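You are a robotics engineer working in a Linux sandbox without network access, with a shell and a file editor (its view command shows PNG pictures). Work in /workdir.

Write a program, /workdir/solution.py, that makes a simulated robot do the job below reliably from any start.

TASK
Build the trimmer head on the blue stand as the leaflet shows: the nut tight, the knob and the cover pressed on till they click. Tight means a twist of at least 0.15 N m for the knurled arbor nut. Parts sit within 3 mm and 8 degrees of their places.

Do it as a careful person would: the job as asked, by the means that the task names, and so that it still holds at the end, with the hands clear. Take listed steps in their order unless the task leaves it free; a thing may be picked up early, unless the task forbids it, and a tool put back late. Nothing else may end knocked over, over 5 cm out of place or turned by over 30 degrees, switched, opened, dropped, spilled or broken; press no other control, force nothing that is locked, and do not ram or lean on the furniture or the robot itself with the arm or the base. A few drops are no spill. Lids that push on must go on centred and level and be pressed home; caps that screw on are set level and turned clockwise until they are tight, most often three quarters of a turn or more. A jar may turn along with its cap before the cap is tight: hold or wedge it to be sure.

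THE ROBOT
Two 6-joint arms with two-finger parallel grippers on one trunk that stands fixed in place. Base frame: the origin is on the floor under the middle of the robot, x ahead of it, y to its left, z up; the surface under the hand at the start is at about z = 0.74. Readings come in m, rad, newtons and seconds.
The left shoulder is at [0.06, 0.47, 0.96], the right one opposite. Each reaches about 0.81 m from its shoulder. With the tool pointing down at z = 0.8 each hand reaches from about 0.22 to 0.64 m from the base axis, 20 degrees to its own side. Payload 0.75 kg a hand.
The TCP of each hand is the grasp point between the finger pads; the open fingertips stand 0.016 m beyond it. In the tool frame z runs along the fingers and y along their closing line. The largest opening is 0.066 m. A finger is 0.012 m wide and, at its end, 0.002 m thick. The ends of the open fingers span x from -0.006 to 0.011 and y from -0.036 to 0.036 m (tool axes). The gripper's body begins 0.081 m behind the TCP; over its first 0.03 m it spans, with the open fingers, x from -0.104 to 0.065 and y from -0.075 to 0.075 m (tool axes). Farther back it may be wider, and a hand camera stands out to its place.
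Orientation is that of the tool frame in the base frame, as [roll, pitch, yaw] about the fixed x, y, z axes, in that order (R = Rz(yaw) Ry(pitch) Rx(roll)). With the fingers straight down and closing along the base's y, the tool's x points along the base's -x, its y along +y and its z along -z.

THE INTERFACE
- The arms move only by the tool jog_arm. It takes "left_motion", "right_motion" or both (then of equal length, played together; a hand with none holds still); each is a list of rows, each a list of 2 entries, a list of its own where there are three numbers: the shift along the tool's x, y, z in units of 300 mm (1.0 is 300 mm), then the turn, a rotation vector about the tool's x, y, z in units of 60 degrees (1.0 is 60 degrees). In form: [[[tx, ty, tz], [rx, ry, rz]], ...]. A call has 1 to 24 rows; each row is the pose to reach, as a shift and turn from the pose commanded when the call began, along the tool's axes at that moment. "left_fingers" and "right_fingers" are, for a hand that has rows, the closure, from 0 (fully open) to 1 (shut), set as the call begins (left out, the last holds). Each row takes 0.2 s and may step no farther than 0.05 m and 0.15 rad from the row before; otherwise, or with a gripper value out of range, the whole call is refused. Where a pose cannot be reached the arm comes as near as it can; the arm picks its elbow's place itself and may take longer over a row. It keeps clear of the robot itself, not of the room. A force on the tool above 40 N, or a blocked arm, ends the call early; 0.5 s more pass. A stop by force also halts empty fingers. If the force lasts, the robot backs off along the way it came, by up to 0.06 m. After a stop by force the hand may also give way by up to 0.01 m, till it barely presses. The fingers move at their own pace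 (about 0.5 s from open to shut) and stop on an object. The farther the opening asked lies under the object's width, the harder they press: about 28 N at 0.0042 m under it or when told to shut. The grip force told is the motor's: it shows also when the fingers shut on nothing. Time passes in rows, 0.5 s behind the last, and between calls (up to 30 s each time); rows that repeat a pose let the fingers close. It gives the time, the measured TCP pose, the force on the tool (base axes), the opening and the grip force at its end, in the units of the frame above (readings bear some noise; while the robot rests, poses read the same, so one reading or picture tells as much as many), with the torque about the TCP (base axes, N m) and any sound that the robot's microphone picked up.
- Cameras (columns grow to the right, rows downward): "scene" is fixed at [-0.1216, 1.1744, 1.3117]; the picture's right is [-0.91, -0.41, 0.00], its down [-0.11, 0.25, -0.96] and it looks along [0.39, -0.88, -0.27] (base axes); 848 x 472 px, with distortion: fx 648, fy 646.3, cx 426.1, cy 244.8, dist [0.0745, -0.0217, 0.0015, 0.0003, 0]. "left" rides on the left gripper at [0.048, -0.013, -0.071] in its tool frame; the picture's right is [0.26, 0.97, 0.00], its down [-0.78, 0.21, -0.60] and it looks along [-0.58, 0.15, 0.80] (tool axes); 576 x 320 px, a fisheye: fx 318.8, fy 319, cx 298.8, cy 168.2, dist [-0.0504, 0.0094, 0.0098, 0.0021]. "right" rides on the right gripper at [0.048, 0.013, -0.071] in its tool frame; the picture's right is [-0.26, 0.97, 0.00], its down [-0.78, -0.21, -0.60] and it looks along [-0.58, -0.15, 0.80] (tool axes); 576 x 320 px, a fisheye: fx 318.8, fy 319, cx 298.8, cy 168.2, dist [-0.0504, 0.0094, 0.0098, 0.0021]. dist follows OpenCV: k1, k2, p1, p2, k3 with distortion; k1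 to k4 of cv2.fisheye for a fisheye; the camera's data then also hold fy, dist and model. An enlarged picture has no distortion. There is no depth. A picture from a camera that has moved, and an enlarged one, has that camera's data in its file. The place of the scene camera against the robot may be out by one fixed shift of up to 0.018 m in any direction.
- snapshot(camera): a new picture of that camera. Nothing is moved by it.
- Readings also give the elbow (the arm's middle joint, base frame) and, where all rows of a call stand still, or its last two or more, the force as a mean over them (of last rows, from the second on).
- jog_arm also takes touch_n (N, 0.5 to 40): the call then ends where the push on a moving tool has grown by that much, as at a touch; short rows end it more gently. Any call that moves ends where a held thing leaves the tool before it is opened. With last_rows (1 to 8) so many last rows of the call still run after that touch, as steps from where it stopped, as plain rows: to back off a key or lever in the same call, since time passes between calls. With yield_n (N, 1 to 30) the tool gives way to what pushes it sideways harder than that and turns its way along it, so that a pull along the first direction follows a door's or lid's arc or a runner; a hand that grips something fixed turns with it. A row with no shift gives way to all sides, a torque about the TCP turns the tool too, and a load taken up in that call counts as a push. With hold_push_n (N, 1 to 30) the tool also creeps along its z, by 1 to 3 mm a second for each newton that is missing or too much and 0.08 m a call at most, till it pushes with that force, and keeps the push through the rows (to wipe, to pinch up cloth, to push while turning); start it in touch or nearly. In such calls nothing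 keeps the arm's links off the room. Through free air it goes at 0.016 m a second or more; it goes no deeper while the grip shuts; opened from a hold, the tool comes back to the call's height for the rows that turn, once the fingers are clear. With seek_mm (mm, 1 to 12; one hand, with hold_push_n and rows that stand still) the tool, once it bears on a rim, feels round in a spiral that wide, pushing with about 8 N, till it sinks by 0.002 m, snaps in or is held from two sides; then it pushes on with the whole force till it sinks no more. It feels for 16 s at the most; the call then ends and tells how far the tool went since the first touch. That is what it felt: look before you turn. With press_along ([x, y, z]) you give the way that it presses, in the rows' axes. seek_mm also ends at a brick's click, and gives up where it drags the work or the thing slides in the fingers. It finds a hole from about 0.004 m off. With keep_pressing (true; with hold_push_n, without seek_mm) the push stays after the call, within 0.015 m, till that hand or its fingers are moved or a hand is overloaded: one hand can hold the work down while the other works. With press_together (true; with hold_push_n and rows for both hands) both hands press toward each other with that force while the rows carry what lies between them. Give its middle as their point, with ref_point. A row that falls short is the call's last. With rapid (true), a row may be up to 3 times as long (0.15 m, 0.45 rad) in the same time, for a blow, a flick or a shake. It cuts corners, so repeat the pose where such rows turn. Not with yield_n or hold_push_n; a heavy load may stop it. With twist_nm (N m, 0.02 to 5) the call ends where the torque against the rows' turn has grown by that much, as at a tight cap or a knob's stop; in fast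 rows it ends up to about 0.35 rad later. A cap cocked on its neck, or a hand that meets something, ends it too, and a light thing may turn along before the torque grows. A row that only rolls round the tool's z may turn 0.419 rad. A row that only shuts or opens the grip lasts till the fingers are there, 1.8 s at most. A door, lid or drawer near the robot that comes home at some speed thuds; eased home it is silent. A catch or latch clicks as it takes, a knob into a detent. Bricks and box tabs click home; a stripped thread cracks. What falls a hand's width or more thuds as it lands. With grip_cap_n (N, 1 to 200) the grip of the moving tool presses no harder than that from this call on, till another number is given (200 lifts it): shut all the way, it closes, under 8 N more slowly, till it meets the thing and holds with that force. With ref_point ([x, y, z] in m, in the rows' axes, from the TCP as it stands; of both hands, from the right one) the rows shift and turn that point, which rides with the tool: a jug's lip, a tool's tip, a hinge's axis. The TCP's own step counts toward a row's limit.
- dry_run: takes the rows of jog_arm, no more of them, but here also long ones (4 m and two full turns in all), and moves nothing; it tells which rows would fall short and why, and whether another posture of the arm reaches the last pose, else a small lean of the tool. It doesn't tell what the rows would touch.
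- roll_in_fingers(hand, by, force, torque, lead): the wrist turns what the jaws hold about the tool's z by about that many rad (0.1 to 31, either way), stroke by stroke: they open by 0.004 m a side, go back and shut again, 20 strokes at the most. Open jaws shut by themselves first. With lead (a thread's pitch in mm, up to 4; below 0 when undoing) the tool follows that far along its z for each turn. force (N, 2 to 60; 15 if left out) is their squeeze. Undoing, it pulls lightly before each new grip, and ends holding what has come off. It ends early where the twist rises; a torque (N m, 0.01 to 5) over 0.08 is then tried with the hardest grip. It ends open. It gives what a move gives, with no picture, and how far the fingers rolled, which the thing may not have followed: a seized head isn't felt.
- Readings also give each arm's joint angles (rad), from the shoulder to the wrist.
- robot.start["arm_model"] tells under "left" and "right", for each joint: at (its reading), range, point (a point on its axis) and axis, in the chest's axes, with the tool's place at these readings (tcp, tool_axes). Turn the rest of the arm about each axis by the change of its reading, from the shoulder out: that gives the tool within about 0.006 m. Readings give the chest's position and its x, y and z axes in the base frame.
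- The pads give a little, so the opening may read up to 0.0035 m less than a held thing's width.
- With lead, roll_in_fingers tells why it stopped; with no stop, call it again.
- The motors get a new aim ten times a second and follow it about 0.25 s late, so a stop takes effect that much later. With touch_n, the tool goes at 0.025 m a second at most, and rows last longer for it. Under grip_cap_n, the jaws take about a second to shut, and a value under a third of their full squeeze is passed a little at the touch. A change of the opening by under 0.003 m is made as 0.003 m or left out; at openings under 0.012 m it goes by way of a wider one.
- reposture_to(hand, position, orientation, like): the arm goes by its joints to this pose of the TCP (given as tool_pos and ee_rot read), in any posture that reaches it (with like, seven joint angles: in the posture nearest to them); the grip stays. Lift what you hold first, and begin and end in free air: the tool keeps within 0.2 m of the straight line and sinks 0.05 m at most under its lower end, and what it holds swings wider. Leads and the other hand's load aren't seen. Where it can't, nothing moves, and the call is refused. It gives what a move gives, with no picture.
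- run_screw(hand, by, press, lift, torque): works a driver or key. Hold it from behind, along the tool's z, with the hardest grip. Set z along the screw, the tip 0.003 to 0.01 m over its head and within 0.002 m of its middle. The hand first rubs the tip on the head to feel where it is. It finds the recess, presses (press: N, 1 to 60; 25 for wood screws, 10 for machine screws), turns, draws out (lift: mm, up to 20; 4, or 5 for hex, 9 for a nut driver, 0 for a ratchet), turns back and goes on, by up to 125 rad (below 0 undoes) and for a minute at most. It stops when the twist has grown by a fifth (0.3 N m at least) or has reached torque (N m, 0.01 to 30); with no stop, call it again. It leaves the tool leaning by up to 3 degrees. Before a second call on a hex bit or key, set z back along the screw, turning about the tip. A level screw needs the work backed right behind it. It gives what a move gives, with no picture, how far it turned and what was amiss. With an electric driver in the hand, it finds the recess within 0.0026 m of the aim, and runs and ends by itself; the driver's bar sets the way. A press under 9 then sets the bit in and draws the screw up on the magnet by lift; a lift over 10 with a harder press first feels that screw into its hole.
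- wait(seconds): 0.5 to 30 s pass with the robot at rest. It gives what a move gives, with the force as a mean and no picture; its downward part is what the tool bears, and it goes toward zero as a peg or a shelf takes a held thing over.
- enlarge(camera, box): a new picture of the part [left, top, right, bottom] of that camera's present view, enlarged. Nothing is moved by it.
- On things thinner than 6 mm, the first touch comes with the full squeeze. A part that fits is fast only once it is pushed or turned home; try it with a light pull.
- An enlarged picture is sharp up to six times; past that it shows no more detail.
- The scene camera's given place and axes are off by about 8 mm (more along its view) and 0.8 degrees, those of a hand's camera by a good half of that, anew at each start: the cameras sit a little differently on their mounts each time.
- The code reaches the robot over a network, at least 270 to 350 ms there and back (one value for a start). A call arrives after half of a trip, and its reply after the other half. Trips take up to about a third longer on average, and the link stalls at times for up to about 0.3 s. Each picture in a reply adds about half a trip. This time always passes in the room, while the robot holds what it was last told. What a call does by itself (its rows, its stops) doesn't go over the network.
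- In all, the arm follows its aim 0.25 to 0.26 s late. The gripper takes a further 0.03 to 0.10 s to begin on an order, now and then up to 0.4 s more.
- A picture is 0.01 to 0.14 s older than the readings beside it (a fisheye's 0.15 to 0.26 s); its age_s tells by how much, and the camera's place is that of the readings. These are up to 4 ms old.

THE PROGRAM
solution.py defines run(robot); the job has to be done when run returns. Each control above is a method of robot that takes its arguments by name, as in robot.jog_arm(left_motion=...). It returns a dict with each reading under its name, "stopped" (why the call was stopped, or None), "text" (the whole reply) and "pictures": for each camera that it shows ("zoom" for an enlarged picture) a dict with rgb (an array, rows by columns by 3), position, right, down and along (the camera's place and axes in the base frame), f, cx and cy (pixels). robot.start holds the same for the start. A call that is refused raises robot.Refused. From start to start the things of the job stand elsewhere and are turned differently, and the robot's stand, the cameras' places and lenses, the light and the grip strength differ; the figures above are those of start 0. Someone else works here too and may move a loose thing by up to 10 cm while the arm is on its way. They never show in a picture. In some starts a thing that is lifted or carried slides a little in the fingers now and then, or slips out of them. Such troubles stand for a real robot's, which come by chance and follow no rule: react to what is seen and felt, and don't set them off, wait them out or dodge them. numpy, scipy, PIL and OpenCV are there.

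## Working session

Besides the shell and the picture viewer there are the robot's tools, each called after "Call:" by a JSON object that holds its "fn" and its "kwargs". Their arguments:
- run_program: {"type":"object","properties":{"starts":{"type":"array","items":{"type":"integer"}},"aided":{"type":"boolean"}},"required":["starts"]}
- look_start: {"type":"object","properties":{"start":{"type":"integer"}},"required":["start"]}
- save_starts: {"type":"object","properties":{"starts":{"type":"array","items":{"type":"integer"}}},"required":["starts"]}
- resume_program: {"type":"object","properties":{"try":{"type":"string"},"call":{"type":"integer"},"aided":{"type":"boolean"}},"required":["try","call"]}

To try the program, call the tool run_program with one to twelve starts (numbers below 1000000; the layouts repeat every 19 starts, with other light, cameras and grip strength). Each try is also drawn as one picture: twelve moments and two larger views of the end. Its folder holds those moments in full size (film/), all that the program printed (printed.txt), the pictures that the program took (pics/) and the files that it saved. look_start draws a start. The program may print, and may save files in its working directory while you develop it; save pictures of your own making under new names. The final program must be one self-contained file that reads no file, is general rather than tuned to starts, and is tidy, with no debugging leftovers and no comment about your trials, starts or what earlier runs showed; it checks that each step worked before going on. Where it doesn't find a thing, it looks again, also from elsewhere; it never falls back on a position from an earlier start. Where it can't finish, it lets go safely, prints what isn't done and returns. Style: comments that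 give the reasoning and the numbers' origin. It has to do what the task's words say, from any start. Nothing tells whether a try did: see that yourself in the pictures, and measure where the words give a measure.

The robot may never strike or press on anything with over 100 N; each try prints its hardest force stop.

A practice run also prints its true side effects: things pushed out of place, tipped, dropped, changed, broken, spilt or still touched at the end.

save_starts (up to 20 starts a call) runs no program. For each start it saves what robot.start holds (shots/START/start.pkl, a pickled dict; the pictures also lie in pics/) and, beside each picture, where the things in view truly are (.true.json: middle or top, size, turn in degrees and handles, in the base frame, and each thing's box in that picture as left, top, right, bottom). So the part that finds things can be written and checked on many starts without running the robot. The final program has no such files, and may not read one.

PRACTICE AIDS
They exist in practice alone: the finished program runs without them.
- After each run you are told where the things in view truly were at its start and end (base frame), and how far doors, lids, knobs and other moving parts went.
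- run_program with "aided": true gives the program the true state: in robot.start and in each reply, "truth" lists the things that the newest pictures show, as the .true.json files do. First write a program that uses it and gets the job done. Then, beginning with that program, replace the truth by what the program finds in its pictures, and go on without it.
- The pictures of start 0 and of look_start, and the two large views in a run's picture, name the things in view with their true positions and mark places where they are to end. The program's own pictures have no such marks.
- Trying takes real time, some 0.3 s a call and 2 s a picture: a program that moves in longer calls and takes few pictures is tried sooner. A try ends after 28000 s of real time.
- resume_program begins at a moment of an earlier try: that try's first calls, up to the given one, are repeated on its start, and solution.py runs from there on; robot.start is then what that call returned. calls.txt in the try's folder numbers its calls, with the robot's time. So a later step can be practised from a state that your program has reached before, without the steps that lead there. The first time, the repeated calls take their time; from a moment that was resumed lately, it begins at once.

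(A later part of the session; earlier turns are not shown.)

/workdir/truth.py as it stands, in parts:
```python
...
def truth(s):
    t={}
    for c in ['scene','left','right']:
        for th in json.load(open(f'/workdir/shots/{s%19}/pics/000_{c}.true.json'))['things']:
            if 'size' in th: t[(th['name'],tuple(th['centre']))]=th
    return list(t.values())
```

```bash
cd /workdir && cat src/20_fit.py src/30_arm.py
```

```text
# ---------------------------------------------------------------------- edge fitting

class View:
    """An enlarged (pinhole) picture; eye is the camera's pose: x right, y down, z along."""

    def __init__(self, picture, eye):
        self.rgb = np.ascontiguousarray(picture["rgb"])
        self.f, self.centre = picture["f"], np.array([picture["cx"], picture["cy"]])
        self.eye = eye
        self.size = self.rgb.shape[0]
        # On a log scale an edge in the shade or on the black spool counts like one in the light.
        self.log = np.log(self.rgb.astype(np.float32) + 25)
        self._slopes, self._maps = {}, None

    def project(self, points):
        c = apply(inv(self.eye), points)
        return self.centre + self.f * c[..., :2] / np.maximum(c[..., 2:], 1e-3)

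    def ray(self, uv):
        return self.eye[:3, :3] @ unit(np.r_[(np.asarray(uv) - self.centre) / self.f, 1])

    def on_plane(self, uv, z):
        ray = self.ray(uv)
        return self.eye[:3, 3] + ray * (z - self.eye[2, 3]) / min(ray[2], -1e-3)

    def shows(self, uv, margin=4):
        return ((uv > margin) & (uv < self.size - 1 - margin)).all(-1)

    def slopes(self, blur):
        """The picture's gradients, and the strength that grain alone gives them."""
        if blur not in self._slopes:
            soft = cv2.GaussianBlur(self.log, (0, 0), blur)
            gx = cv2.Sobel(soft, cv2.CV_32F, 1, 0, scale=1 / 8)
            gy = cv2.Sobel(soft, cv2.CV_32F, 0, 1, scale=1 / 8)
            grain = float(np.median(np.linalg.norm(gx[::4, ::4], axis=2)))
            self._slopes[blur] = gx, gy, grain
        return self._slopes[blur]

    def crossings(self, uv, normals, reach):
        """Up to six edges along each normal: their offsets (px) and how clear they are (0 to 1)."""
        gx, gy, grain = self.slopes(1.0)
        t = np.arange(-reach - 1, reach + 2)
        along = np.c_[-normals[:, 1], normals[:, 0]]
        sx = sy = 0
        for side in (-2.0, 0.0, 2.0):   # a short stretch of the edge averages the grain out
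            at = (uv + side * along)[:, None] + t[None, :, None] * normals[:, None]
            at = at.astype(np.float32)
            sx = sx + cv2.remap(gx, at, None, cv2.INTER_LINEAR) / 3
            sy = sy + cv2.remap(gy, at, None, cv2.INTER_LINEAR) / 3
        nx, ny = normals[:, 0, None, None], normals[:, 1, None, None]
        across = np.linalg.norm(sx * nx + sy * ny, axis=2)
        askew = np.linalg.norm(sy * nx - sx * ny, axis=2)
        a, b, c = across[:, :-2], across[:, 1:-1], across[:, 2:]
        strength = np.where((b >= a) & (b > c), np.maximum(b - 2 * askew[:, 1:-1], 0), 0)
        offset = t[1:-1] + 0.5 * (a - c) / np.minimum(a - 2 * b + c, -1e-9)
        best = np.argsort(-strength, axis=1)[:, :6]
        strength = np.take_along_axis(strength, best, 1)
        level = 0.008 + 1.5 * grain
        return np.take_along_axis(offset, best, 1), strength ** 2 / (strength ** 2 + level ** 2)

    def maps(self):
        """For 12 directions of an edge's normal, at a quarter size: is such an edge near?"""
        if self._maps is None:
            gx, gy, grain = self.slopes(1.5)
            xx, yy, xy = (gx * gx).sum(2), (gy * gy).sum(2), (gx * gy).sum(2)
            angle = 0.5 * np.arctan2(2 * xy, xx - yy)
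            strength = np.sqrt(xx + yy)
            grid = np.mgrid[:self.size, :self.size][::-1].astype(np.float32)
            step = np.array([np.cos(angle), np.sin(angle)])
            ridge = np.ones(strength.shape, bool)
            for side in (-1, 1):
                ridge &= strength >= cv2.remap(strength, *(grid + side * step), cv2.INTER_LINEAR)
            clear = ridge * strength ** 2 / (strength ** 2 + (0.012 + 2 * grain) ** 2)
            n = self.size // 4
            self._maps = []
            for k in range(12):
                like = np.exp(-0.5 * (wrap(angle - k * np.pi / 12, np.pi) / 0.2) ** 2)
                small = (clear * like)[:4 * n, :4 * n].reshape(n, 4, n, 4).max((1, 3)).astype(np.float32)
                near = cv2.dilate(small, np.ones((3, 3)))
                far = cv2.dilate(small, np.ones((5, 5)))
                self._maps.append(0.3 * small + 0.4 * near + 0.3 * far)
        return self._maps


RAY_STEPS = np.r_[np.arange(0.7, 12, 0.7), np.arange(12, 100, 1.8)]   # mm; no wall is under 2 mm


def seen_edges(view, shape, T, screens=()):
    """The edge points of shape at T that neither it nor a screen (shape, pose) hides."""
    eye = apply(inv(T), view.eye[:3, 3]) / MM
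    P, D = shape.edges(eye)
    keep = view.shows(view.project(apply(T, P * MM)))
    P, D = P[keep], D[keep]
    toward = (eye - P) / np.linalg.norm(eye - P, axis=1, keepdims=True)
    rays = P[:, None] + RAY_STEPS[None, :, None] * toward[:, None]
    # An edge that points at the camera shrinks to a dot.
    hidden = shape.hides(rays, -0.25).any(1) | (np.abs((D * toward).sum(1)) > 0.97)
    P, D, toward = P[~hidden], D[~hidden], toward[~hidden]
    steps = np.r_[RAY_STEPS, np.arange(100, norm(eye), 3)]
    for other, at in screens:
        rays = P[:, None] + steps[None, :, None] * toward[:, None]
        short = steps < np.linalg.norm(eye - P, axis=1, keepdims=True) - 20
        hidden = (other.hides(apply(inv(at) @ T, rays * MM) / MM, 0.3) & short).any(1)
        P, D, toward = P[~hidden], D[~hidden], toward[~hidden]
    return P * MM, D


def outline(view, T, P, D):
    uv = view.project(apply(T, P))
    d = view.project(apply(T, P + 1e-4 * D)) - uv
    d /= np.maximum(np.linalg.norm(d, axis=1, keepdims=True), 1e-9)
    return uv, np.c_[-d[:, 1], d[:, 0]]


class Fit:
    """A fitted pose, the share of the model's edges that the picture bears out, and the
    information matrix (1 / covariance) of the pose."""

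    def __init__(self, T, score=0.0, count=0, info=None):
        self.T, self.score, self.count, self.info = T, score, count, info


def firmness(shift_sd, tilt_sd, turn_sd, axis=UP):
    """Information matrix of a pose known to these spreads; turn is about axis."""
    along = np.outer(axis, axis)
    info = np.zeros((6, 6))
    info[:3, :3] = np.eye(3) / np.square(shift_sd)
    info[3:, 3:] = (np.eye(3) - along) / tilt_sd ** 2 + along / turn_sd ** 2
    return info


def refine(view, shape, T, prior, screens=(), reaches=(14, 7, 4, 3), anchor=None):
    """Gauss-Newton on the distances between the model's edges and the picture's."""
    anchor = T if anchor is None else anchor
    fit = Fit(T)
    for reach in reaches:
        P, D = seen_edges(view, shape, T, screens)
        if len(P) < 12:
            return Fit(T)
        uv, normals = outline(view, T, P, D)
        offsets, clear = view.crossings(uv, normals, reach)
        for spread in (reach / 2, reach / 2.6, reach / 3.3):
            W = apply(T, P)
            c = apply(inv(view.eye), W)
            pull = np.c_[normals, -(normals * c[:, :2]).sum(1) / c[:, 2]] * (view.f / c[:, 2:])
            pull = pull @ view.eye[:3, :3].T
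            J = np.c_[pull, np.cross(W - T[:3, 3], pull)]
            miss = offsets - ((view.project(W) - uv) * normals).sum(1)[:, None]
            like = clear * np.exp(-0.5 * (miss / spread) ** 2)
            pick = like.argmax(1)[:, None]
            miss, like = np.take_along_axis(miss, pick, 1)[:, 0], np.take_along_axis(like, pick, 1)[:, 0]
            # Neighbouring points share their errors, so each counts as 2.5 spreads unsure.
            w = like / (2.5 * spread) ** 2
            info = J.T @ (w[:, None] * J)
            T = nudged(T, np.linalg.solve(info + prior, J.T @ (w * miss) + prior @ gap(T, anchor)))
        fit = Fit(T, float((clear * np.exp(-0.5 * ((offsets - ((view.project(apply(T, P)) - uv)
                  * normals).sum(1)[:, None]) / 1.3) ** 2)).max(1).mean()), len(P), info)
    return fit


def slide(view, shape, T, radius, screens=()):
    """Shifts the model's outline over the picture by up to radius (m); gives the best
    match and the pose moved there, across the line of sight."""
    P, D = seen_edges(view, shape, T, screens)
    if len(P) < 12:
        return 0.0, T
    step = max(1, len(P) // 130)
    uv, normals = outline(view, T, P[::step], D[::step])
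    depth = apply(inv(view.eye), T[:3, 3])[2]
    n = int(min(radius * view.f / depth / 4, 60)) + 1
    maps = view.maps()
    key = ("padded", n)
    if key not in view._slopes:
        view._slopes[key] = np.pad(np.array(maps), ((0, 0), (n, n), (n, n)))
    padded = view._slopes[key]
    bins = np.round(np.arctan2(normals[:, 1], normals[:, 0]) / np.pi * 12).astype(int) % 12
    total = np.zeros((2 * n + 1, 2 * n + 1), np.float32)
    for (x, y), k in zip((uv // 4).astype(int), bins):
        total += padded[k, y:y + 2 * n + 1, x:x + 2 * n + 1]
    y, x = np.unravel_index(total.argmax(), total.shape)
    move = view.eye[:3, :2] @ np.array([x - n, y - n]) * 4 * depth / view.f
    return float(total[y, x]) / len(uv), pose(T[:3, :3], T[:3, 3] + move)


def search(view, shape, guesses, radius, prior, screens=(), tries=4):
    """The best fit near any of the guessed poses."""
    slid = sorted((slide(view, shape, T, radius, screens) for T in guesses), key=lambda s: -s[0])
    fits = [refine(view, shape, T, prior, screens) for _, T in slid[:tries]]
    return max(fits, key=lambda fit: fit.score)


# ------------------------------------------------------------------------------ arms

# Where the hand cameras are said to sit on their tools (the mean of their given poses).
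MOUNTS = {"left": pose(rot([-0.5438, -0.4190, 1.2641]), [0.0492, -0.0123, -0.0714]),
          "right": pose(rot([-0.4477, -0.5827, 1.7595]), [0.0467, 0.0123, -0.0718])}
# The middle between the fingertips' ends, in the tool frame. All hand poses below are of this point.
TIP = shift(0.0027, 0.0, 0.0174)
OPEN = 0.066
# Upper arm and forearm add up to 0.606 m; the rest is room for the friction offsets.
STRETCH = 0.592
WRIST_TO_TIP = 0.217
TABLE = 0.74
# Fingertips at this height carry any part clear over the finished head.
TRAVEL_HEIGHT = TABLE + 0.16
JOINTS = [0, 1, 3, 4, 5, 6]     # the model's third joint is a dummy


def hand_down(facing, lean=0.0):
    """Fingers down, the camera looking toward heading facing, the tips leaning that way."""
    return rot(UP * facing) @ rot([0, -lean, 0]) @ np.diag([-1.0, 1.0, -1.0])


class Arm:
    """One arm, steered by its joints.

    Each joint is a spring to its aim with dry friction: it stands still until the aim leads
    by some milliradians. The class keeps track of the aim and adds that lead to it."""

    def __init__(self, robot, side):
        self.robot, self.side = robot, side
        model, chest = robot.start["arm_model"][side], np.array(robot.start["chest position"])
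        self.home = np.array(model["at"])[JOINTS]
        self.limits = np.array(model["range"])[JOINTS]
        self.pivots = np.array(model["point"])[JOINTS] + chest
        self.axes = np.array([unit(a) for a in np.array(model["axis"])[JOINTS]])
        self.home_pose = pose(Rotation.from_matrix(np.array(model["tool_axes"]).T).as_matrix(),
                              np.array(model["tcp"]) + chest)
        self.shoulder = self.pivots[1]
        self.offsets = np.zeros(6)      # true joint angles less the read ones
        self.mount = MOUNTS[side]
        self.fingertips = TIP
        self.lens = robot.start["pictures"][side]
        self.drift = np.zeros(6)        # how far the dead bands lie off their usual places
        self.read(robot.start)
        self.aim = self.q.copy()

    # --- kinematics

    def tool(self, q):
        """The tool's pose at these joint angles, and its Jacobian."""
        T, axes, pivots = np.eye(4), [], []
        for axis, pivot, angle in zip(self.axes, self.pivots, q - self.home):
            axes.append(T[:3, :3] @ axis)
            pivots.append(apply(T, pivot))
            R = rot(axis * angle)
            T = T @ pose(R, pivot - R @ pivot)
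        T = T @ self.home_pose
        return T, np.vstack([np.cross(axes, T[:3, 3] - np.array(pivots)).T, np.array(axes).T])

    def solve(self, T, q):
        """Joint angles near q that give the tool pose T, or None."""
        q = np.array(q, float)
        for _ in range(60):
            now, J = self.tool(q)
            miss = gap(now, T)
            if np.abs(miss).max() < 1e-6:
                return q
            step = np.linalg.solve(J.T @ J + 1e-7 * np.eye(6), J.T @ miss)
            q += step * min(1, 0.3 / np.abs(step).max())
        return None

    def bearing(self, point):
        return heading(np.asarray(point) - self.shoulder)

    def stretch(self, T):
        """How far the wrist is from the shoulder with the fingertips at T."""
        return norm(T[:3, 3] - WRIST_TO_TIP * T[:3, 2] - self.shoulder)

    def twist(self, T):
        """How far the camera's side of the hand is turned from facing the shoulder."""
        natural = swing(-UP, T[:3, 2]) @ flat(self.bearing(T[:3, 3] - WRIST_TO_TIP * T[:3, 2]))
        return float(np.arctan2(np.cross(natural, -T[:3, 0]) @ -T[:3, 2], natural @ -T[:3, 0]))

    def angles(self, T):
        """The joint readings that truly put the fingertips at T, or None if out of reach."""
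        if self.stretch(T) > STRETCH + 0.008:
            return None
        hand = 1.0 if self.side == "right" else -1.0    # the arms mirror each other
        wrist = T[:3, 3] - WRIST_TO_TIP * T[:3, 2]
        seed = np.array([hand * self.bearing(wrist), 0.3, 1.6, 0.0, 1.2, -hand * self.twist(T)])
        q = self.solve(T @ inv(self.fingertips), seed)
        if q is None:
            return None
        q = q - self.offsets
        inside = (q > self.limits[:, 0] + 0.06).all() and (q < self.limits[:, 1] - 0.06).all()
        return q if inside and q[4] > 0.12 else None

    def tips(self, q=None):
        return self.tool((self.q if q is None else q) + self.offsets)[0] @ self.fingertips

    def eye(self, q=None):
        return self.tool((self.q if q is None else q) + self.offsets)[0] @ self.mount

    # --- readings and commands

    def read(self, reply):
        name = self.side + "_"
        T = pose(Rotation.from_euler("xyz", reply[name + "ee_rot"]).as_matrix(), reply[name + "tool_pos"])
        # The tool's pose is read ten times finer than the joint angles are.
        coarse = np.array(reply[name + "joint angles"])[JOINTS]
        fine = self.solve(T, coarse)
        self.q = coarse if fine is None or np.abs(fine - coarse).max() > 0.03 else fine
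        self.force = np.array(reply[name + "contact_force"])
        self.moment = np.array(reply[name + "moment"])
        self.width = reply[name + "gripper_width"]
        self.reply = reply

    def dead_band(self, q):
        """The middle and the half width of the leads at which the joints stand still. The
        shoulder's grow with the weight's lever. (Measured as aim less reading, in free air.)"""
        lever = 0.306 * np.sin(q[1]) + 0.3 * np.sin(q[1] + q[2])
        return (self.drift + [0, -0.038 * lever, -0.008, 0, 0, 0],
                np.array([0.006, 0.028 * lever, 0.007, 0.003, 0.0025, 0.006]))

    def play(self, aims, **options):
        """Sends joint aims, one a row."""
        for first in range(0, len(aims), 24):
            base, rows = inv(self.tool(self.aim)[0]), []
            for q in aims[first:first + 24]:
                D = base @ self.tool(q)[0]
                rows.append([list(D[:3, 3] / 0.3), list(rotvec(D[:3, :3]) / (np.pi / 3))])
            self.read(self.robot.jog_arm(**{self.side + "_motion": rows}, **options))
            self.aim = np.array(q)
            if self.reply["stopped"]:
                self.aim = self.q + self.dead_band(self.q)[0]
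                return False
        return True

    def rows_to(self, start, end, stride=0.03):
        """Joint angles from start to end, in steps that a row may take."""
        step = gap(self.tool(start)[0], self.tool(start + 0.01 * (end - start))[0]) * 100
        last = gap(self.tool(end)[0], self.tool(end + 0.01 * (start - end))[0]) * 100
        n = int(max(norm(step[:3]) / stride, norm(last[:3]) / stride,
                    norm(step[3:]) / 0.11, norm(last[3:]) / 0.11)) + 1
        return [start + (end - start) * k / n for k in range(1, n + 1)]

    def follow(self, path, learn=True, **options):
        """Drives the joints along a path of joint angles, each with its lead."""
        start, aims, before, way = self.q, [self.aim], self.q, np.zeros(6)
        for q in path:
            way = np.where(np.abs(q - before) > 1e-5, np.sign(q - before), way)
            middle, half = self.dead_band(q)
            aims += self.rows_to(aims[-1], q + middle + way * half, 0.045)
            before = q
        done = self.play(aims[1:], **options)
        if done and learn:
            lead = self.aim - self.q - middle
            slid = (self.q - start) * way > 0.002
            self.drift += [0.5, 0.5, 0.5, 0.2, 0.25, 0.3] * (lead - np.where(slid, way * half, np.clip(lead, -half, half)))
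        return done

    def sync(self, q):
        """Goes to q by an absolute command, which makes the aim known again. Free air only."""
        self.drift = np.zeros(6)
        aim = q + self.dead_band(q)[0]
        T = self.tool(aim)[0]
        self.read(self.robot.reposture_to(
            hand=self.side, position=list(T[:3, 3]), like=list(np.insert(aim, 2, 0)),
            orientation=list(Rotation.from_matrix(T[:3, :3]).as_euler("xyz"))))
        self.aim = aim

    def need(self, T):
        q = self.angles(T)
        if q is None:
            raise Trouble(f"the {self.side} arm does not reach {np.round(T[:3, 3], 3)}")
        return q

    def drawn_in(self, T, stretch=0.58):
        """T moved level toward the shoulder, as far as is needed to be within reach."""
        wrist = T[:3, 3] - WRIST_TO_TIP * T[:3, 2] - self.shoulder
        excess = norm(wrist[:2]) - np.sqrt(stretch ** 2 - wrist[2] ** 2)
        return shift(*-max(excess, 0) * flat(heading(wrist))) @ T

    def aloft(self, T):
        return self.drawn_in(shift(z=max(TRAVEL_HEIGHT - T[2, 3], 0)) @ T)

    def line(self, start, end, stride):
        """Joint angles along a straight line; a stretch of it that is out of reach is drawn in."""
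        way = gap(start, end)
        n = int(max(norm(way[:3]) / stride, norm(way[3:]) / 0.1)) + 1
        path = [self.angles(self.drawn_in(nudged(start, way * k / n), STRETCH)) for k in range(1, n)]
        return [q for q in path if q is not None] + [self.need(end)]

    def line_to(self, T, stride=0.008, **options):
        return self.follow(self.line(self.tips(), T, stride), **options)

    def travel(self, T):
        """Up over everything on the bench, across, and down to T."""
        up = self.line(self.tips(), self.aloft(self.tips()), 0.02)
        across = self.rows_to(up[-1], self.need(self.aloft(T)))
        if not self.follow(up + across + self.line(self.aloft(T), T, 0.015)):
            raise Trouble(f"the {self.side} arm was stopped on its way: {self.reply['stopped']}")

    def parked(self):
        return pose(hand_down(0), self.shoulder + [0.25, 0, 0.07])

    def gaze(self, point, distance, turn=0.0, lean=0.0, off=0.4, lowest=TRAVEL_HEIGHT - 0.03):
        """A hand pose whose camera sees point from about so far, off rad from the fingers'
        direction; the fingertips themselves are 0.48 rad off. Turn is from facing outward."""
        camera = apply(inv(self.fingertips), self.mount[:3, 3])
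        ray = unit([-np.sin(off), -camera[1] / distance, np.cos(off)])
        out = flat(self.bearing(point))
        for outward in np.arange(0, 0.55, 0.05):
            R = rot(np.cross(out, UP) * outward) @ hand_down(self.bearing(point) + turn, lean)
            rise = (lowest - point[2] + (R @ camera)[2]) / -(R @ ray)[2]
            T = pose(R, point - R @ (camera + ray * max(distance, rise)))
            if self.stretch(T) < 0.575:
                break
        return self.drawn_in(T)

    def wrist_for(self, T, point):
        """Joint angles that put a point of the hand where T has it, the waist and elbow kept."""
        q, free = self.q.copy(), [1, 3, 4, 5]
        weight = np.array([1, 1, 1, 0.01, 0.01, 0.03])
        for _ in range(3):
            now = self.tips(q) @ shift(*point)
            tool, J = self.tool(q + self.offsets)
            J[:3] += np.cross(J[3:].T, now[:3, 3] - tool[:3, 3]).T
            q[free] += np.linalg.lstsq(weight[:, None] * J[:, free],
                                       weight * gap(now, T @ shift(*point)), rcond=None)[0]
        return q

    def line_up(self, T, point=(0, 0, 0), play=0.35 * MM, tries=10, kick=0.014):
        """From just above T, turns the wrist till lowering the shoulder alone leads to T.

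        Shoulder and elbow jump by millimetres when they break loose. The wrist's joints land
        within about 2 mrad (0.5 mm) of their goal after a run-up, which can be tried again."""
        allowed = np.array([9, 9, 9, play / WRIST_TO_TIP, play / WRIST_TO_TIP, 0.012])
        for _ in range(tries):
            step = self.wrist_for(T, point) - self.q
            step *= np.abs(step) > allowed
            if not step.any():
                return True
            run_up = np.where(np.abs(step) < kick, step - kick * np.sign(step), 0)
            self.follow([self.q + run_up] * 2 * (kick > 0) + [self.q + step] * 2)
        return False

    def nod(self, depth, **options):
        """Lowers the fingertips by the shoulder alone; all other joints stay stuck."""
        rate = -self.tool(self.q + self.offsets)[1][2, 1]
        n = int(abs(depth) / (1.5 * MM)) + 1
        return self.follow([self.q + np.eye(6)[1] * depth / rate * k / n for k in range(1, n + 1)],
                           learn=False, **options)

    def grip(self, opening, **options):
        """Sets the fingers' opening, 0 to grip; the arm rests in the middle of its dead bands."""
        rest = self.rows_to(self.aim, self.q + self.dead_band(self.q)[0])
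        closure = float(np.clip(1 - opening / OPEN, 0, 1))
        self.play(rest + rest[-1:] * 3, **{self.side + "_fingers": closure}, **options)

    # --- the hand's camera

    def pixel(self, point):
        """Where a point lies in the fisheye picture."""
        c = apply(inv(self.eye()), point)
        angle = np.arctan2(norm(c[:2]), c[2])
        bent = angle * np.polyval(list(self.lens["dist"])[::-1] + [1], angle ** 2)
        return np.array([self.lens["cx"], self.lens["cy"]]) + self.lens["f"] * bent * unit(c[:2])

    def zoom(self, centre, half):
        """An enlarged picture round a pixel. It comes out square even if the box is flat."""
        rows, columns = self.lens["rgb"].shape[:2]
        half = int(np.clip(half, 48, columns // 2))     # under 48 px it gets no sharper
        x, y = int(np.clip(centre[0], half, columns - half)), int(np.clip(centre[1], 10, rows - 10))
        up = min(half, y, rows - y)
        reply = self.robot.enlarge(camera=self.side, box=[x - half, y - up, x + half, y + up])
        return View(reply["pictures"]["zoom"], self.eye())

    def look(self, point, radius):
        distance = norm(point - self.eye()[:3, 3])
        return self.zoom(self.pixel(point), self.lens["f"] * np.arctan2(radius, distance))
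```

```bash
cd /workdir && cat src/40_calibrate.py dev/c2.py dv.py build.sh mont.py; ls runs
```

```text
# ----------------------------------------------------------------------- calibration

def fit_fingers(arm):
    """The open fingertips' pose in the frame of the hand's camera."""
    view = arm.zoom((300, 190), 150)
    view.eye = MOUNTS[arm.side]
    guesses = [shift(z=z * MM) @ TIP for z in range(-12, 13, 3)]
    fit = search(view, Fingers(arm.width), guesses, 0.016, firmness(0.005, 0.01, 0.01))
    fit.T = inv(view.eye) @ fit.T
    return fit


def calibrate(sightings, fingers):
    """Finds each arm's joint offsets and camera mount from sightings of the level stand.

    A sighting is (arm, joint readings, the stand's pose in the camera's frame, stay); those
    of one stay show the stand at one place. Gives each sighting's misfit in metres."""
    arms = list(fingers)
    stays = sorted({stay for *_, stay in sightings})
    guess = [np.r_[arm.offsets, gap(MOUNTS[arm.side], arm.mount)] for arm in arms]
    for stay in stays:
        T = [arm.eye(q) @ C for arm, q, C, s in sightings if s == stay][-1]
        guess.append([T[0, 3], T[1, 3], heading(T[:, 0])])

    def misfits(x):
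        for arm, d in zip(arms, x[:12 * len(arms)].reshape(-1, 12)):
            arm.offsets, arm.mount = d[:6].copy(), nudged(MOUNTS[arm.side], d[6:])
            arm.fingertips = arm.mount @ fingers[arm]
        places = dict(zip(stays, x[12 * len(arms):].reshape(-1, 3)))
        misses = []
        for arm, q, C, stay in sightings:
            seen, (px, py, turn) = arm.eye(q) @ C, places[stay]
            turn = heading(seen[:, 0]) + wrap(turn - heading(seen[:, 0]), np.pi)
            misses.append(gap(shift(px, py, TABLE) @ spin(turn), seen))
        return np.array(misses)

    def residuals(x):
        # Spreads: of a fit to one picture, of the joints' errors, of the mounts, of the fingers.
        parts = [(misfits(x) / [4e-4, 4e-4, 4e-4, 0.0025, 0.0025, 0.02]).ravel()]
        for arm, d in zip(arms, x[:12 * len(arms)].reshape(-1, 12)):
            parts += [d / np.repeat([0.04, 0.04, 0.008, 0.008], 3),
                      gap(TIP, arm.fingertips) / np.repeat([6e-4, 0.006], 3)]
        return np.concatenate(parts)

    x = least_squares(residuals, np.concatenate(guess), loss="soft_l1", f_scale=1.5, x_scale=0.01).x
    return np.linalg.norm(misfits(x)[:, :3], axis=1)

import pickle
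np.set_printoptions(precision=1,suppress=True,linewidth=200)
def run(robot):
    data=[]; truth={}
    def upd(r):
        seen={}
        for t in r.get('truth') or []: seen.setdefault(t['name'],[]).append(t)
        for k,v in seen.items():
            truth[k]=v if k!='line eyelet' or len(v)==2 else v+[t for t in truth.get(k,[]) if norm(np.array(t['centre'])-v[0]['centre'])>.005][:1]
    upd(robot.start)
    class Spy:
        def __getattr__(s,n): return getattr(robot,n)
        def enlarge(s,**k):
            r=robot.enlarge(**k); upd(r); return r
    arms=[Arm(Spy(),s) for s in('left','right')]
    def keep(tag,a,v): data.append(dict(tag=tag,side=a.side,q=a.q,w=a.width,truth=dict(truth),pic=dict(rgb=cv2.imencode('.jpg',v.rgb,[1,96])[1],f=v.f,cx=v.centre[0],cy=v.centre[1]))); return v
    for a in arms: a.sync(a.need(a.parked()))
    S=[];F={};stay=0;last=None
    for a in arms:
        sg=np.sign(a.shoulder[1])
        a.travel(pose(hand_down(-sg*.35,.2),[.33,.13*sg,1.03])); keep('first',a,a.zoom((288,90),230))
        f=fit_fingers(a); F[a]=f.T; print('fingers %.2f'%f.score)
        for turn,lean,d in((0,0,.24),(-1.1,0,.2),(-.6,.35,.22),(0,-.25,.19),(.6,.35,.22),(1.1,0,.2)):
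            t=truth['arbor stand'][0]; T=shift(*t['centre'][:2],TABLE)@spin(t['yaw']*DEG)
            a.travel(a.gaze(T[:3,3]+.02*UP,d,turn,lean,.3)); v=keep('stand',a,a.look(T[:3,3]+.02*UP,.09))
            t=truth['arbor stand'][0]; T=shift(*t['centre'][:2],TABLE)@spin(t['yaw']*DEG)
            if last is not None and norm(T[:3,3]-last)>.002: stay+=1
            last=T[:3,3]; ray=unit(T[:3,3]-v.eye[:3,3])
            f=search(v,STAND,[shift(*ray*z)@T for z in np.arange(-.02,.021,.005)],.04,firmness(.02,.08,.08),[(Fingers(a.width),a.tips())])
            if f.score>.55: S.append((a,a.q,inv(v.eye)@f.T,stay)); m=calibrate(S,F)
            print('%.2f'%f.score,m*1e3)
        a.travel(a.parked())
    for a in arms:
        sg=np.sign(a.shoulder[1]); done=set()
        for x,y,lean in((.3,.42,-.05),(.47,.42,.25),(.41,.14,.3),(.3,.14,-.05)):
            a.travel(a.drawn_in(pose(hand_down(0,lean),[x,y*sg,1.03]))); v=keep('survey',a,a.zoom((288,80),200))
            for k,ts in list(truth.items()):
                for i,t in enumerate(ts):
                    if 'size' not in t or max(t['size'])>.11 or (k,tuple(t['centre'])) in done: continue
                    c=np.array(t['centre']); u=a.pixel(c)
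                    if 130<u[0]<446 and -15<u[1]<100: done.add((k,tuple(t['centre']))); keep((k,t),a,a.look(c,max(t['size'])*.7+.015))
        a.travel(a.parked())
    pickle.dump((data,{a.side:(a.offsets,a.mount,a.fingertips) for a in arms}),open('data.pkl','wb'))
"""dev helpers"""
import glob,json,pickle,cv2,numpy as np,sys,time
np.set_printoptions(precision=4,suppress=True,linewidth=170)
from mont import mont
from truth import truth
def load_src(upto='99'):
    g={}
    src=''.join(open(f).read() for f in sorted(glob.glob('/workdir/src/*.py')) if f.split('/')[-1][:2]<=upto)
    open('/tmp/src_all.py','w').write(src)
    exec(compile(src,'/tmp/src_all.py','exec'),g); return g
globals().update({k:v for k,v in load_src().items() if not k.startswith('__')})
def pic(path):
    d=json.load(open(path.replace('.png','.json'))); d['rgb']=cv2.imread(path)[:,:,::-1].copy(); return d
def eye_of(d):
    return pose(Rotation.from_matrix(np.array([d['right'],d['down'],d['along']]).T).as_matrix(),d['position'])
def view(run,n):
    d=pic(glob.glob(f'/workdir/runs/{run}*/pics/{n:03d}_zoom.png')[0]); return View(d,eye_of(d))
def draw(v,items,scale=1,text='',gain=1):
    im=cv2.resize(np.clip(v.rgb[:,:,::-1].astype(float)*gain,0,255).astype(np.uint8),None,fx=scale,fy=scale,interpolation=cv2.INTER_CUBIC)
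    for it in items:
        sh,T=it[:2]; sc=it[2] if len(it)>2 else ()
        P,D=seen_edges(v,sh,T,sc)
        if not len(P): continue
        uv,n=outline(v,T,P,D); o,c=v.crossings(uv,n,3); ok=(c*np.exp(-.5*(o/1.3)**2)).max(1)>.4
        for p,k in zip(uv,ok): cv2.circle(im,tuple(np.round(((p+.5)*scale-.5)*8).astype(int)),10,(0,255,0) if k else (0,0,255),-1,cv2.LINE_AA,3)
    cv2.putText(im,text,(4,16),0,.5,(0,255,255),1,cv2.LINE_AA)
    return im
def shape_fit(make,par,obs,free=None,rounds=(6,4,3,3),screens=None):
    """obs: list of [view,T]; fits dimensions and poses together"""
    from scipy.optimize import least_squares
    par=dict(par); free=free or list(par)
    for reach in rounds:
        sh=make(**par); data=[]
        for i,ob in enumerate(obs):
            v,T=ob[:2]; sc=ob[2] if len(ob)>2 else ()
            T=ob[1]=refine(v,sh,T,firmness(.02,.2,.2 if sh.fold else 1e-3,T[:3,2]),sc,(reach,3)).T
            eye=apply(inv(T),v.eye[:3,3])/MM; P,D=sh.edges(eye); Pv,_=seen_edges(v,sh,T,sc)
            idx=np.array([np.abs(P*MM-p).sum(1).argmin() for p in Pv])
            uv,n=outline(v,T,P[idx]*MM,D[idx]); o,c=v.crossings(uv,n,reach)
            like=c*np.exp(-.5*(o/(reach/2))**2); k=like.argmax(1); r=np.arange(len(k))
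            dP=[]
            for f in free:
                p2=dict(par); p2[f]+=1e-4; P2=make(**p2).edges(eye)[0]
                dP.append((P2-P)[idx]/1e-4 if len(P2)==len(P) else 0*P[idx])
            data.append((v,T,P[idx],np.array(dP),uv+n*o[r,k][:,None],n,np.sqrt(like[r,k])))
        m=len(free)
        def res(x):
            out=[x[:m]*2]
            for i,(v,T,P,dP,tg,n,w) in enumerate(data):
                d=x[m+6*i:m+6*i+6]; Q=P+np.tensordot(x[:m],dP,1)
                out+=[((v.project(apply(nudged(T,d*1e-3),Q*MM))-tg)*n).sum(1)*w,d*1e-3,[0 if sh.fold else d[3:]@T[:3,2]*100]]
            return np.concatenate(out)
        s=least_squares(res,np.zeros(m+6*len(obs)),loss='soft_l1',f_scale=.7)
        for f,d in zip(free,s.x): par[f]+=d
        for i,ob in enumerate(obs): ob[1]=nudged(ob[1],s.x[m+6*i:m+6*i+6]*1e-3)
    sd=np.sqrt(np.diag(np.linalg.pinv(s.jac.T@s.jac)))[:m]
    print(', '.join(f'{f}={par[f]:.2f}(±{e:.2f})' for f,e in zip(free,sd)))
    return par
import inspect
def defaults(f): return {k:v.default for k,v in inspect.signature(f).parameters.items()}
def dataset(name,runs='007'):
    out=[]
    for f in sorted(glob.glob(f'/workdir/runs/{runs}_*/data.pkl')):
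        data,model=pickle.load(open(f,'rb'))
        for d in data:
            if d['name']==name:
                p=dict(d['pic']); p['rgb']=cv2.imdecode(p['rgb'],1); d['v']=View(p,eye_of(p)); d['run']=f.split('/')[-2]; d['model']=model; out.append(d)
    return out
def tpose(t,h):
    return pose(rot(UP*t['yaw']*DEG),np.array(t['centre'])-[0,0,h*MM/2])
class _R: pass
def arms_of(start):
    r=_R(); r.start=pickle.load(open(f'/workdir/shots/{int(start)%19}/start.pkl','rb')); return {s:Arm(r,s) for s in('left','right')}
def caldata(name):
    cal=pickle.load(open('/workdir/cal007.pkl','rb')); D=dataset(name); A={}
    for d in D:
        a=A.setdefault(d['run'],None) or arms_of(d['run'].split('start')[1]); A[d['run']]=a; a=a[d['arm']]
        a.offsets,a.mount,a.fingertips=cal[d['run'],d['arm']]; d['v'].eye=a.eye(d['q']); d['sc']=[(Fingers(d['w']),a.tips(d['q']))]
    return D
def shape_fit2(make,par,obs,free,rounds=(6,4,3,3),level=True):
    """obs: dicts v,P(pose),sc,group; views of a group share their pose to 0.5 mm"""
    par=dict(par); m=len(free); G=sorted({o['group'] for o in obs})
    for reach in rounds:
        sh=make(**par); sh2=[make(**dict(par,**{f:par[f]+1e-4})) for f in free]; N=m+6*len(obs); H=np.zeros((N,N)); b=np.zeros(N)
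        H[:m,:m]+=np.eye(m)*.5
        for i,o in enumerate(obs):
            v=o['v']; f=refine(v,sh,o['P'],firmness(.001,.01,.1 if sh.fold else 1e-3,o['P'][:3,2]),o['sc'],(reach,)); T=o['P']=f.T; o['score']=f.score
            eye=apply(inv(T),v.eye[:3,3])/MM; P,D=sh.edges(eye); Pv,_=seen_edges(v,sh,T,o['sc'])
            idx=np.array([np.abs(P*MM-p).sum(1).argmin() for p in Pv]); uv,n=outline(v,T,P[idx]*MM,D[idx]); of,c=v.crossings(uv,n,reach)
            like=c*np.exp(-.5*(of/(reach/2.2))**2); k=like.argmax(1); r=np.arange(len(k)); w=like[r,k]/4; e=of[r,k]; J=[]
            for s2 in sh2:
                P2=s2.edges(eye)[0]; J.append(((v.project(apply(T,P2[idx]*MM))-uv)*n).sum(1)/1e-4 if len(P2)==len(P) else 0*e)
            for d in np.eye(6)*1e-6: J.append(((v.project(apply(nudged(T,d),P[idx]*MM))-uv)*n).sum(1)/1e-6)
            J=np.array(J).T; I=np.r_[np.arange(m),m+6*i+np.arange(6)]; H[np.ix_(I,I)]+=J.T@(w[:,None]*J); b[I]+=J.T@(w*e)
            I=I[m:]; H[np.ix_(I,I)]+=firmness(.02,.2,.2 if sh.fold else 1e-3,T[:3,2])
            if o.get('level'): H[I[3:5],I[3:5]]+=1/.004**2; b[I[3:5]]+=np.cross(T[:3,2],UP)[:2]/.004**2
        for g in G:
            ids=[i for i,o in enumerate(obs) if o['group']==g]; C=(np.eye(len(ids))-1/len(ids))/.0005**2
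            for k in range(3):
                I=m+6*np.array(ids)+k; H[np.ix_(I,I)]+=C; b[I]-=C@[obs[i]['P'][k,3] for i in ids]
        x=np.linalg.solve(H,b)
        for f,d in zip(free,x): par[f]+=d
        for i,o in enumerate(obs): o['P']=nudged(o['P'],x[m+6*i:m+6*i+6])
    print(', '.join(f'{f}={par[f]:.2f}(±{e:.2f})' for f,e in zip(free,np.sqrt(np.diag(np.linalg.inv(H))))))
    print('scores',' '.join('%.2f'%o['score'] for o in obs),'z',[round(float(np.mean([o['P'][2,3] for o in obs if o['group']==g])),4) for g in G])
    return par
def survey_data(run):
    data,cal=pickle.load(open(run+'/data.pkl','rb')); A=arms_of(run.split('start')[1])
    for s,a in A.items(): a.offsets,a.mount,a.fingertips=cal[s]
    for d in data:
        a=A[d['side']]; p=dict(d['pic']); p['rgb']=cv2.imdecode(p['rgb'],1); d['v']=View(p,a.eye(d['q'])); d['sc']=[(Fingers(d['w']),a.tips(d['q']))]; d['arm']=a
    return data
#!/bin/bash
# build.sh [dev main] : concatenates the sources into solution.py
cd /workdir; cat src/*.py "$@" > solution.py; python3 -c "import ast;ast.parse(open('solution.py').read())"
import sys, cv2, numpy as np
def mont(files,out,cols=2,scale=1.0,label=True):
    ims=[]
    for f in files:
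        im=cv2.imread(f) if isinstance(f,str) else f
        if scale!=1: im=cv2.resize(im,None,fx=scale,fy=scale,interpolation=cv2.INTER_CUBIC if scale>1 else cv2.INTER_AREA)
        im=im.copy()
        if label and isinstance(f,str): cv2.putText(im,'/'.join(f.split('/')[-3:]).replace('/pics',''),(4,14),0,0.45,(0,255,255),1,cv2.LINE_AA)
        ims.append(im)
    h=max(i.shape[0] for i in ims); w=max(i.shape[1] for i in ims)
    rows=(len(ims)+cols-1)//cols
    M=np.zeros((rows*h,cols*w,3),np.uint8)
    for k,i in enumerate(ims): M[k//cols*h:k//cols*h+i.shape[0],k%cols*w:k%cols*w+i.shape[1]]=i
    cv2.imwrite(out,M)
if __name__=='__main__':
    mont(sys.argv[4:],sys.argv[1],int(sys.argv[2]),float(sys.argv[3]))
002_start2
003_start15
004_start15
005_start15
006_start15
006_start3
007_start0
007_start11
007_start18
008_start15
009_start13
009_start3
010_start3
011_start3
012_start24
012_start31
```

View /workdir/start0/pics/000_scene.png

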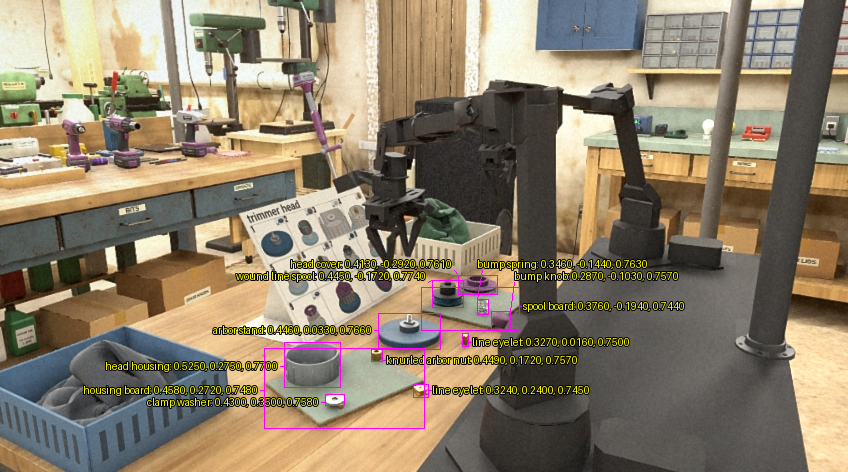

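```bash
cd /workdir && cat truth.py && python3 -c "
from truth import truth
import numpy as np
for s in range(19):
    t=truth(s)
    out=[]
    for k in t if isinstance(t,list) else t.values():
        pass
    print(s, type(t)); break
print(truth(11))
"; cat maps.py | head -50
```

```text
import json
def truth(s):
    t={}
    for c in ['scene','left','right']:
        for th in json.load(open(f'/workdir/shots/{s%19}/pics/000_{c}.true.json'))['things']:
            if 'size' in th: t[(th['name'],tuple(th['centre']))]=th
    return list(t.values())
0 <class 'list'>
[{'name': 'arbor stand', 'centre': [0.349, -0.038, 0.766], 'size': [0.132, 0.129, 0.052], 'yaw': 19.0, 'tilt': 0, 'foot_top_z': [0.74, 0.791], 'box': [429, -108, 568, 42]}, {'name': 'head housing', 'centre': [0.422, 0.274, 0.77], 'size': [0.095, 0.096, 0.042], 'yaw': 1.0, 'tilt': 0, 'foot_top_z': [0.749, 0.791], 'box': [615, 1, 641, 58]}, {'name': 'line eyelet', 'centre': [0.483, 0.053, 0.745], 'size': [0.01, 0.018, 0.02], 'yaw': -174.0, 'tilt': 90, 'foot_top_z': [0.74, 0.75], 'box': [544, 55, 562, 79]}, {'name': 'line eyelet', 'centre': [0.328, 0.128, 0.759], 'size': [0.01, 0.018, 0.02], 'yaw': 114.0, 'tilt': 0, 'foot_top_z': [0.749, 0.769], 'box': [580, -60, 612, -22]}, {'name': 'clamp washer', 'centre': [0.308, 0.233, 0.758], 'size': [0.032, 0.032, 0.003], 'yaw': -85.0, 'tilt': 0, 'foot_top_z': [0.757, 0.76]}, {'name': 'bump spring', 'centre': [0.321, -0.259, 0.763], 'size': [0.027, 0.027, 0.028], 'yaw': -119.0, 'tilt': 0, 'foot_top_z': [0.749, 0.777], 'box': [295, -57, 325, -29]}, {'name': 'wound line spool', 'centre': [0.406, -0.185, 0.774], 'size': [0.076, 0.076, 0.05], 'yaw': 140.0, 'tilt': 0, 'foot_top_z': [0.749, 0.799], 'box': [357, -14, 442, 67]}, {'name': 'knurled arbor nut', 'centre': [0.399, 0.149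, 0.757], 'size': [0.02, 0.02, 0.016], 'yaw': -152.0, 'tilt': 0, 'foot_top_z': [0.749, 0.765], 'box': [590, -3, 615, 25]}, {'name': 'bump knob', 'centre': [0.325, -0.377, 0.76], 'size': [0.04, 0.04, 0.022], 'yaw': -179.0, 'tilt': 0, 'foot_top_z': [0.749, 0.771], 'box': [171, -26, 219, 18]}, {'name': 'head cover', 'centre': [0.447, -0.328, 0.761], 'size': [0.098, 0.098, 0.024], 'yaw': -87.0, 'tilt': 0, 'foot_top_z': [0.749, 0.773], 'box': [225, 44, 320, 131]}, {'name': 'spool board', 'centre': [0.409, -0.278, 0.744], 'size': [0.22, 0.18, 0.009], 'yaw': -87.0, 'tilt': 0, 'foot_top_z': [0.74, 0.749], 'box': [179, -59, 423, 143]}, {'name': 'housing board', 'centre': [0.371, 0.178, 0.748], 'size': [0.22, 0.18, 0.017], 'yaw': -85.0, 'tilt': 0, 'foot_top_z': [0.74, 0.757], 'box': [503, -117, 646, 86]}, {'name': 'trimmer head leaflet', 'centre': [0.655, -0.031, 0.873], 'size': [0.42, 0.193, 0.265], 'yaw': -88.0, 'tilt': 0, 'foot_top_z': [0.74, 1.005], 'box': [350, 70, 611, 408]}]
from dv import *
ims=[]
for s in range(19):
    k=330; im=np.full((290,400,3),255,np.uint8)
    f=lambda p:(int(200-p[1]*k),int(290-(p[0]-.02)*k))
    for sg in(1,-1):
        cv2.circle(im,f((.06,.47*sg)),int(.57*k),(200,200,255),1); cv2.circle(im,f((.06,.47*sg)),int(.68*k),(230,230,230),1); cv2.circle(im,f((.06,.47*sg)),6,(0,0,0),-1)
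    T=sorted(truth(s),key=lambda t:-t['size'][0]*t['size'][1])
    for t in T:
        n=t['name'].split()[-1]; c=t['centre']
        col=dict(board=(170,220,170),stand=(220,100,0),housing=(120,120,120),washer=(200,0,200),nut=(0,160,220),eyelet=(0,0,255),spring=(0,0,0),spool=(60,60,60),knob=(150,50,120),cover=(200,120,200)).get(n,(100,200,200))
        if n in('board','eyelet') or n not in 'stand housing washer nut spring spool knob cover':
            P=[np.array(c[:2])+rot(UP*t['yaw']*DEG)[:2,:2]@(np.array(t['size'][:2])*[a,b]/2) for a,b in((1,1),(1,-1),(-1,-1),(-1,1))]
            cv2.fillPoly(im,[np.array([f(p) for p in P])],col)
        else: cv2.circle(im,f(c),int(t['size'][0]/2*k),col,-1)
        if n in('stand','housing'):
            d=flat(t['yaw']*DEG)[:2]*.05; cv2.line(im,f(c[:2]-d),f(c[:2]+d),(255,255,255))
    cv2.putText(im,str(s),(4,16),0,.6,(0,0,0),1); cv2.rectangle(im,(0,0),(399,289),(0,0,0)); ims.append(im)
mont(ims,'v/a.png',4)
print({t['name'] for s in range(19) for t in truth(s)})
```

```bash
cd /workdir && python3 maps.py
```

```text
{'spool board', 'arbor stand', 'knurled arbor nut', 'trimmer head leaflet', 'head housing', 'head cover', 'small laundry basket', 'wound line spool', 'housing board', 'bump spring', 'line eyelet', 'clamp washer', 'bump knob'}
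```

View /workdir/v/a.png

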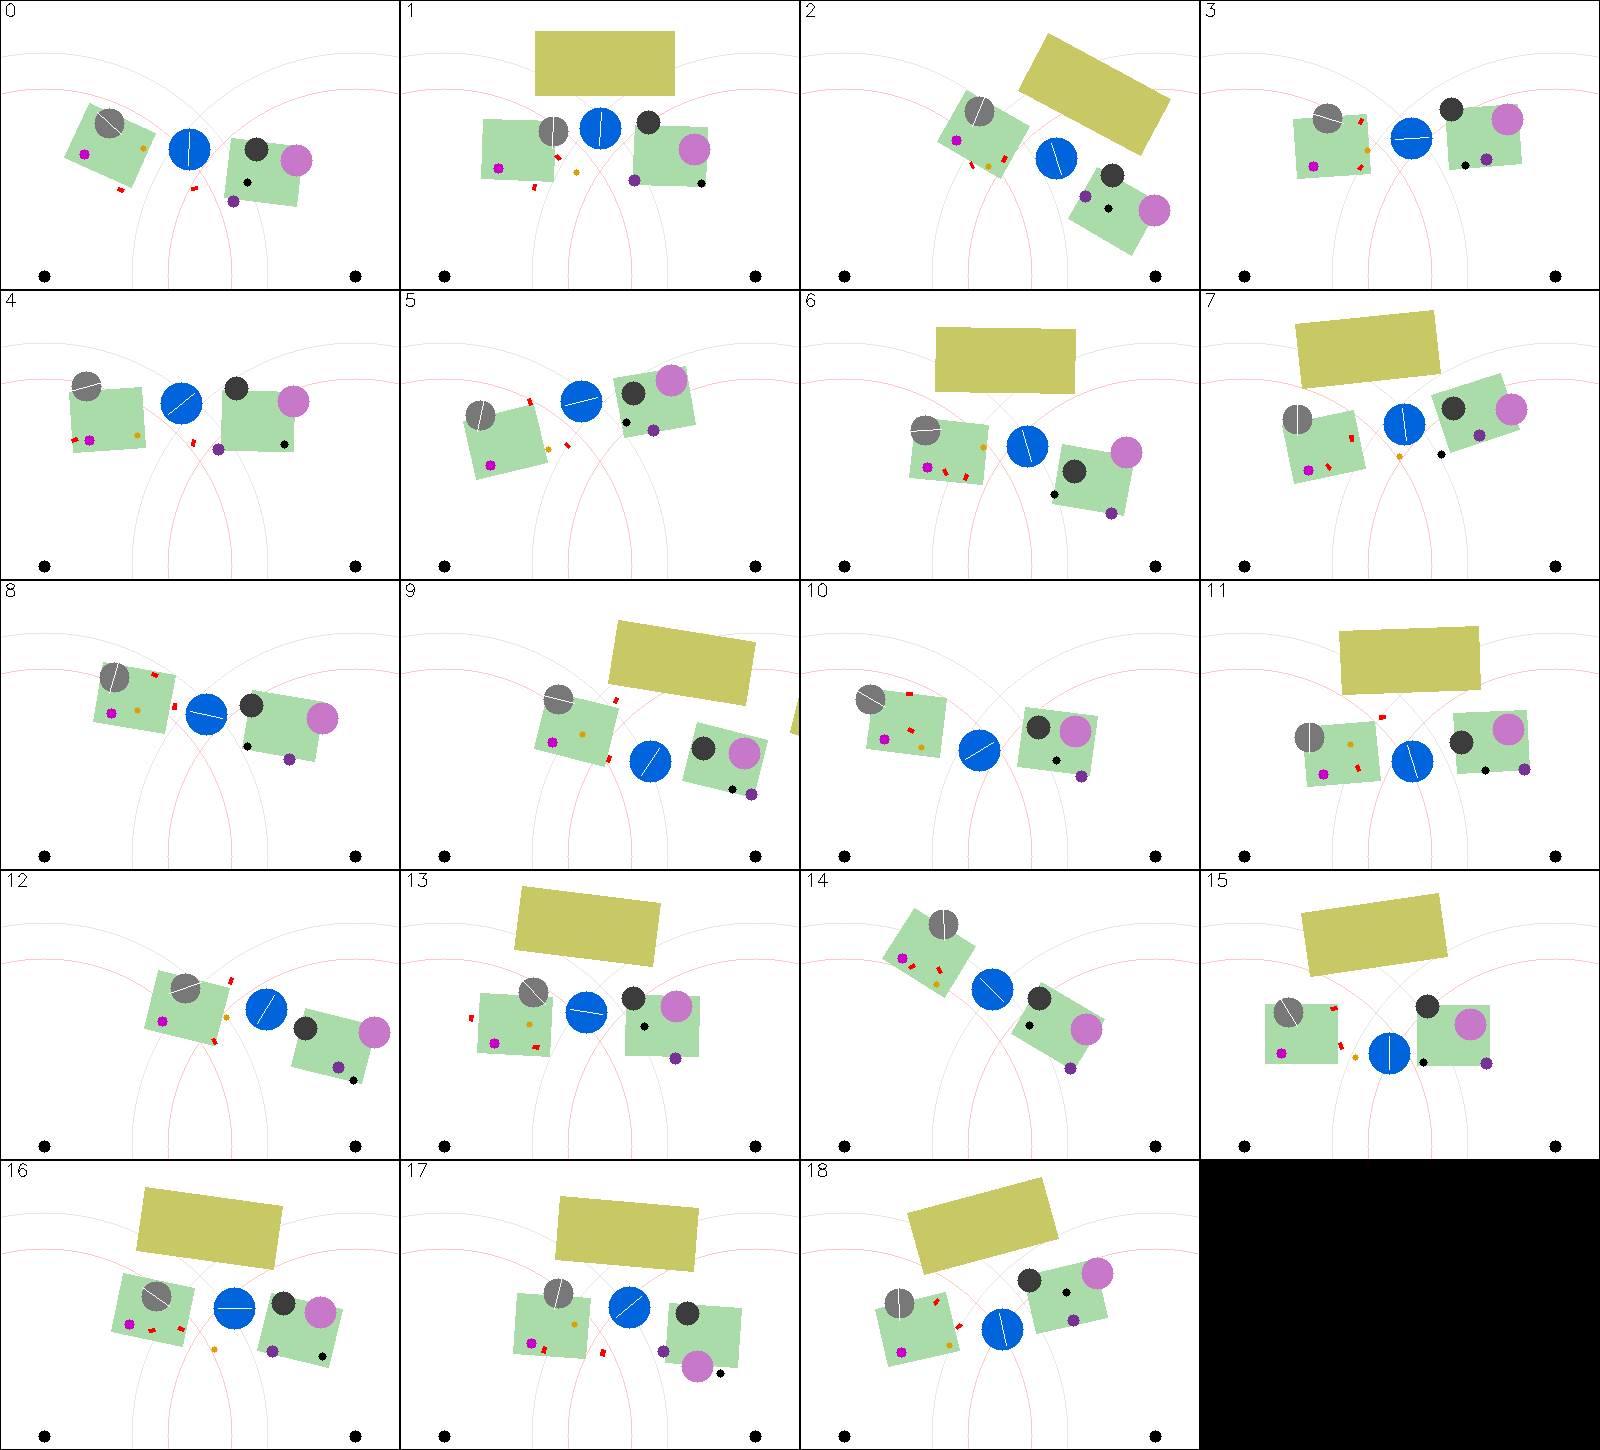

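```bash
cd /workdir && head -12 runs/012_start31/calls.txt; tail -3 runs/012_start31/calls.txt; ls runs/012_start31; cat runs/012_start31/printed.txt | head -20
```

```text
1 1.4 s reposture_to
2 2.8 s reposture_to
3 7.0 s jog_arm
4 7.3 s enlarge
5 7.8 s enlarge
6 11.6 s jog_arm
7 11.9 s enlarge
8 16.6 s jog_arm
9 16.9 s enlarge
10 20.8 s jog_arm
11 21.1 s enlarge
12 25.2 s jog_arm
58 110.4 s enlarge
59 110.9 s enlarge
60 115.0 s jog_arm
calls.txt
data.pkl
film
film.png
pics
printed.txt
solution.py
fingers 0.88
0.83 [0.]
0.82 [0.3 0.2]
0.80 [0.5 0.1 0.4]
0.83 [0.5 0.1 0.4 0.2]
0.85 [0.6 0.2 0.6 0.2 0.3]
0.86 [0.4 0.3 0.7 0.4 0.6 0.6]
fingers 0.88
0.78 [0.4 0.3 0.7 0.4 0.6 0.6 0. ]
0.77 [0.4 0.3 0.7 0.4 0.6 0.6 0.1 0.1]
0.82 [0.4 0.3 0.7 0.4 0.6 0.6 0.2 0.2 0.3]
0.83 [0.4 0.3 0.7 0.4 0.6 0.6 0.1 0.3 0.3 0.3]
0.79 [0.4 0.3 0.7 0.4 0.6 0.6 0.1 0.3 0.4 0.3 0.1]
0.75 [0.4 0.3 0.7 0.4 0.6 0.6 0.2 0.3 0.6 0.2 0.3 0.3]
```

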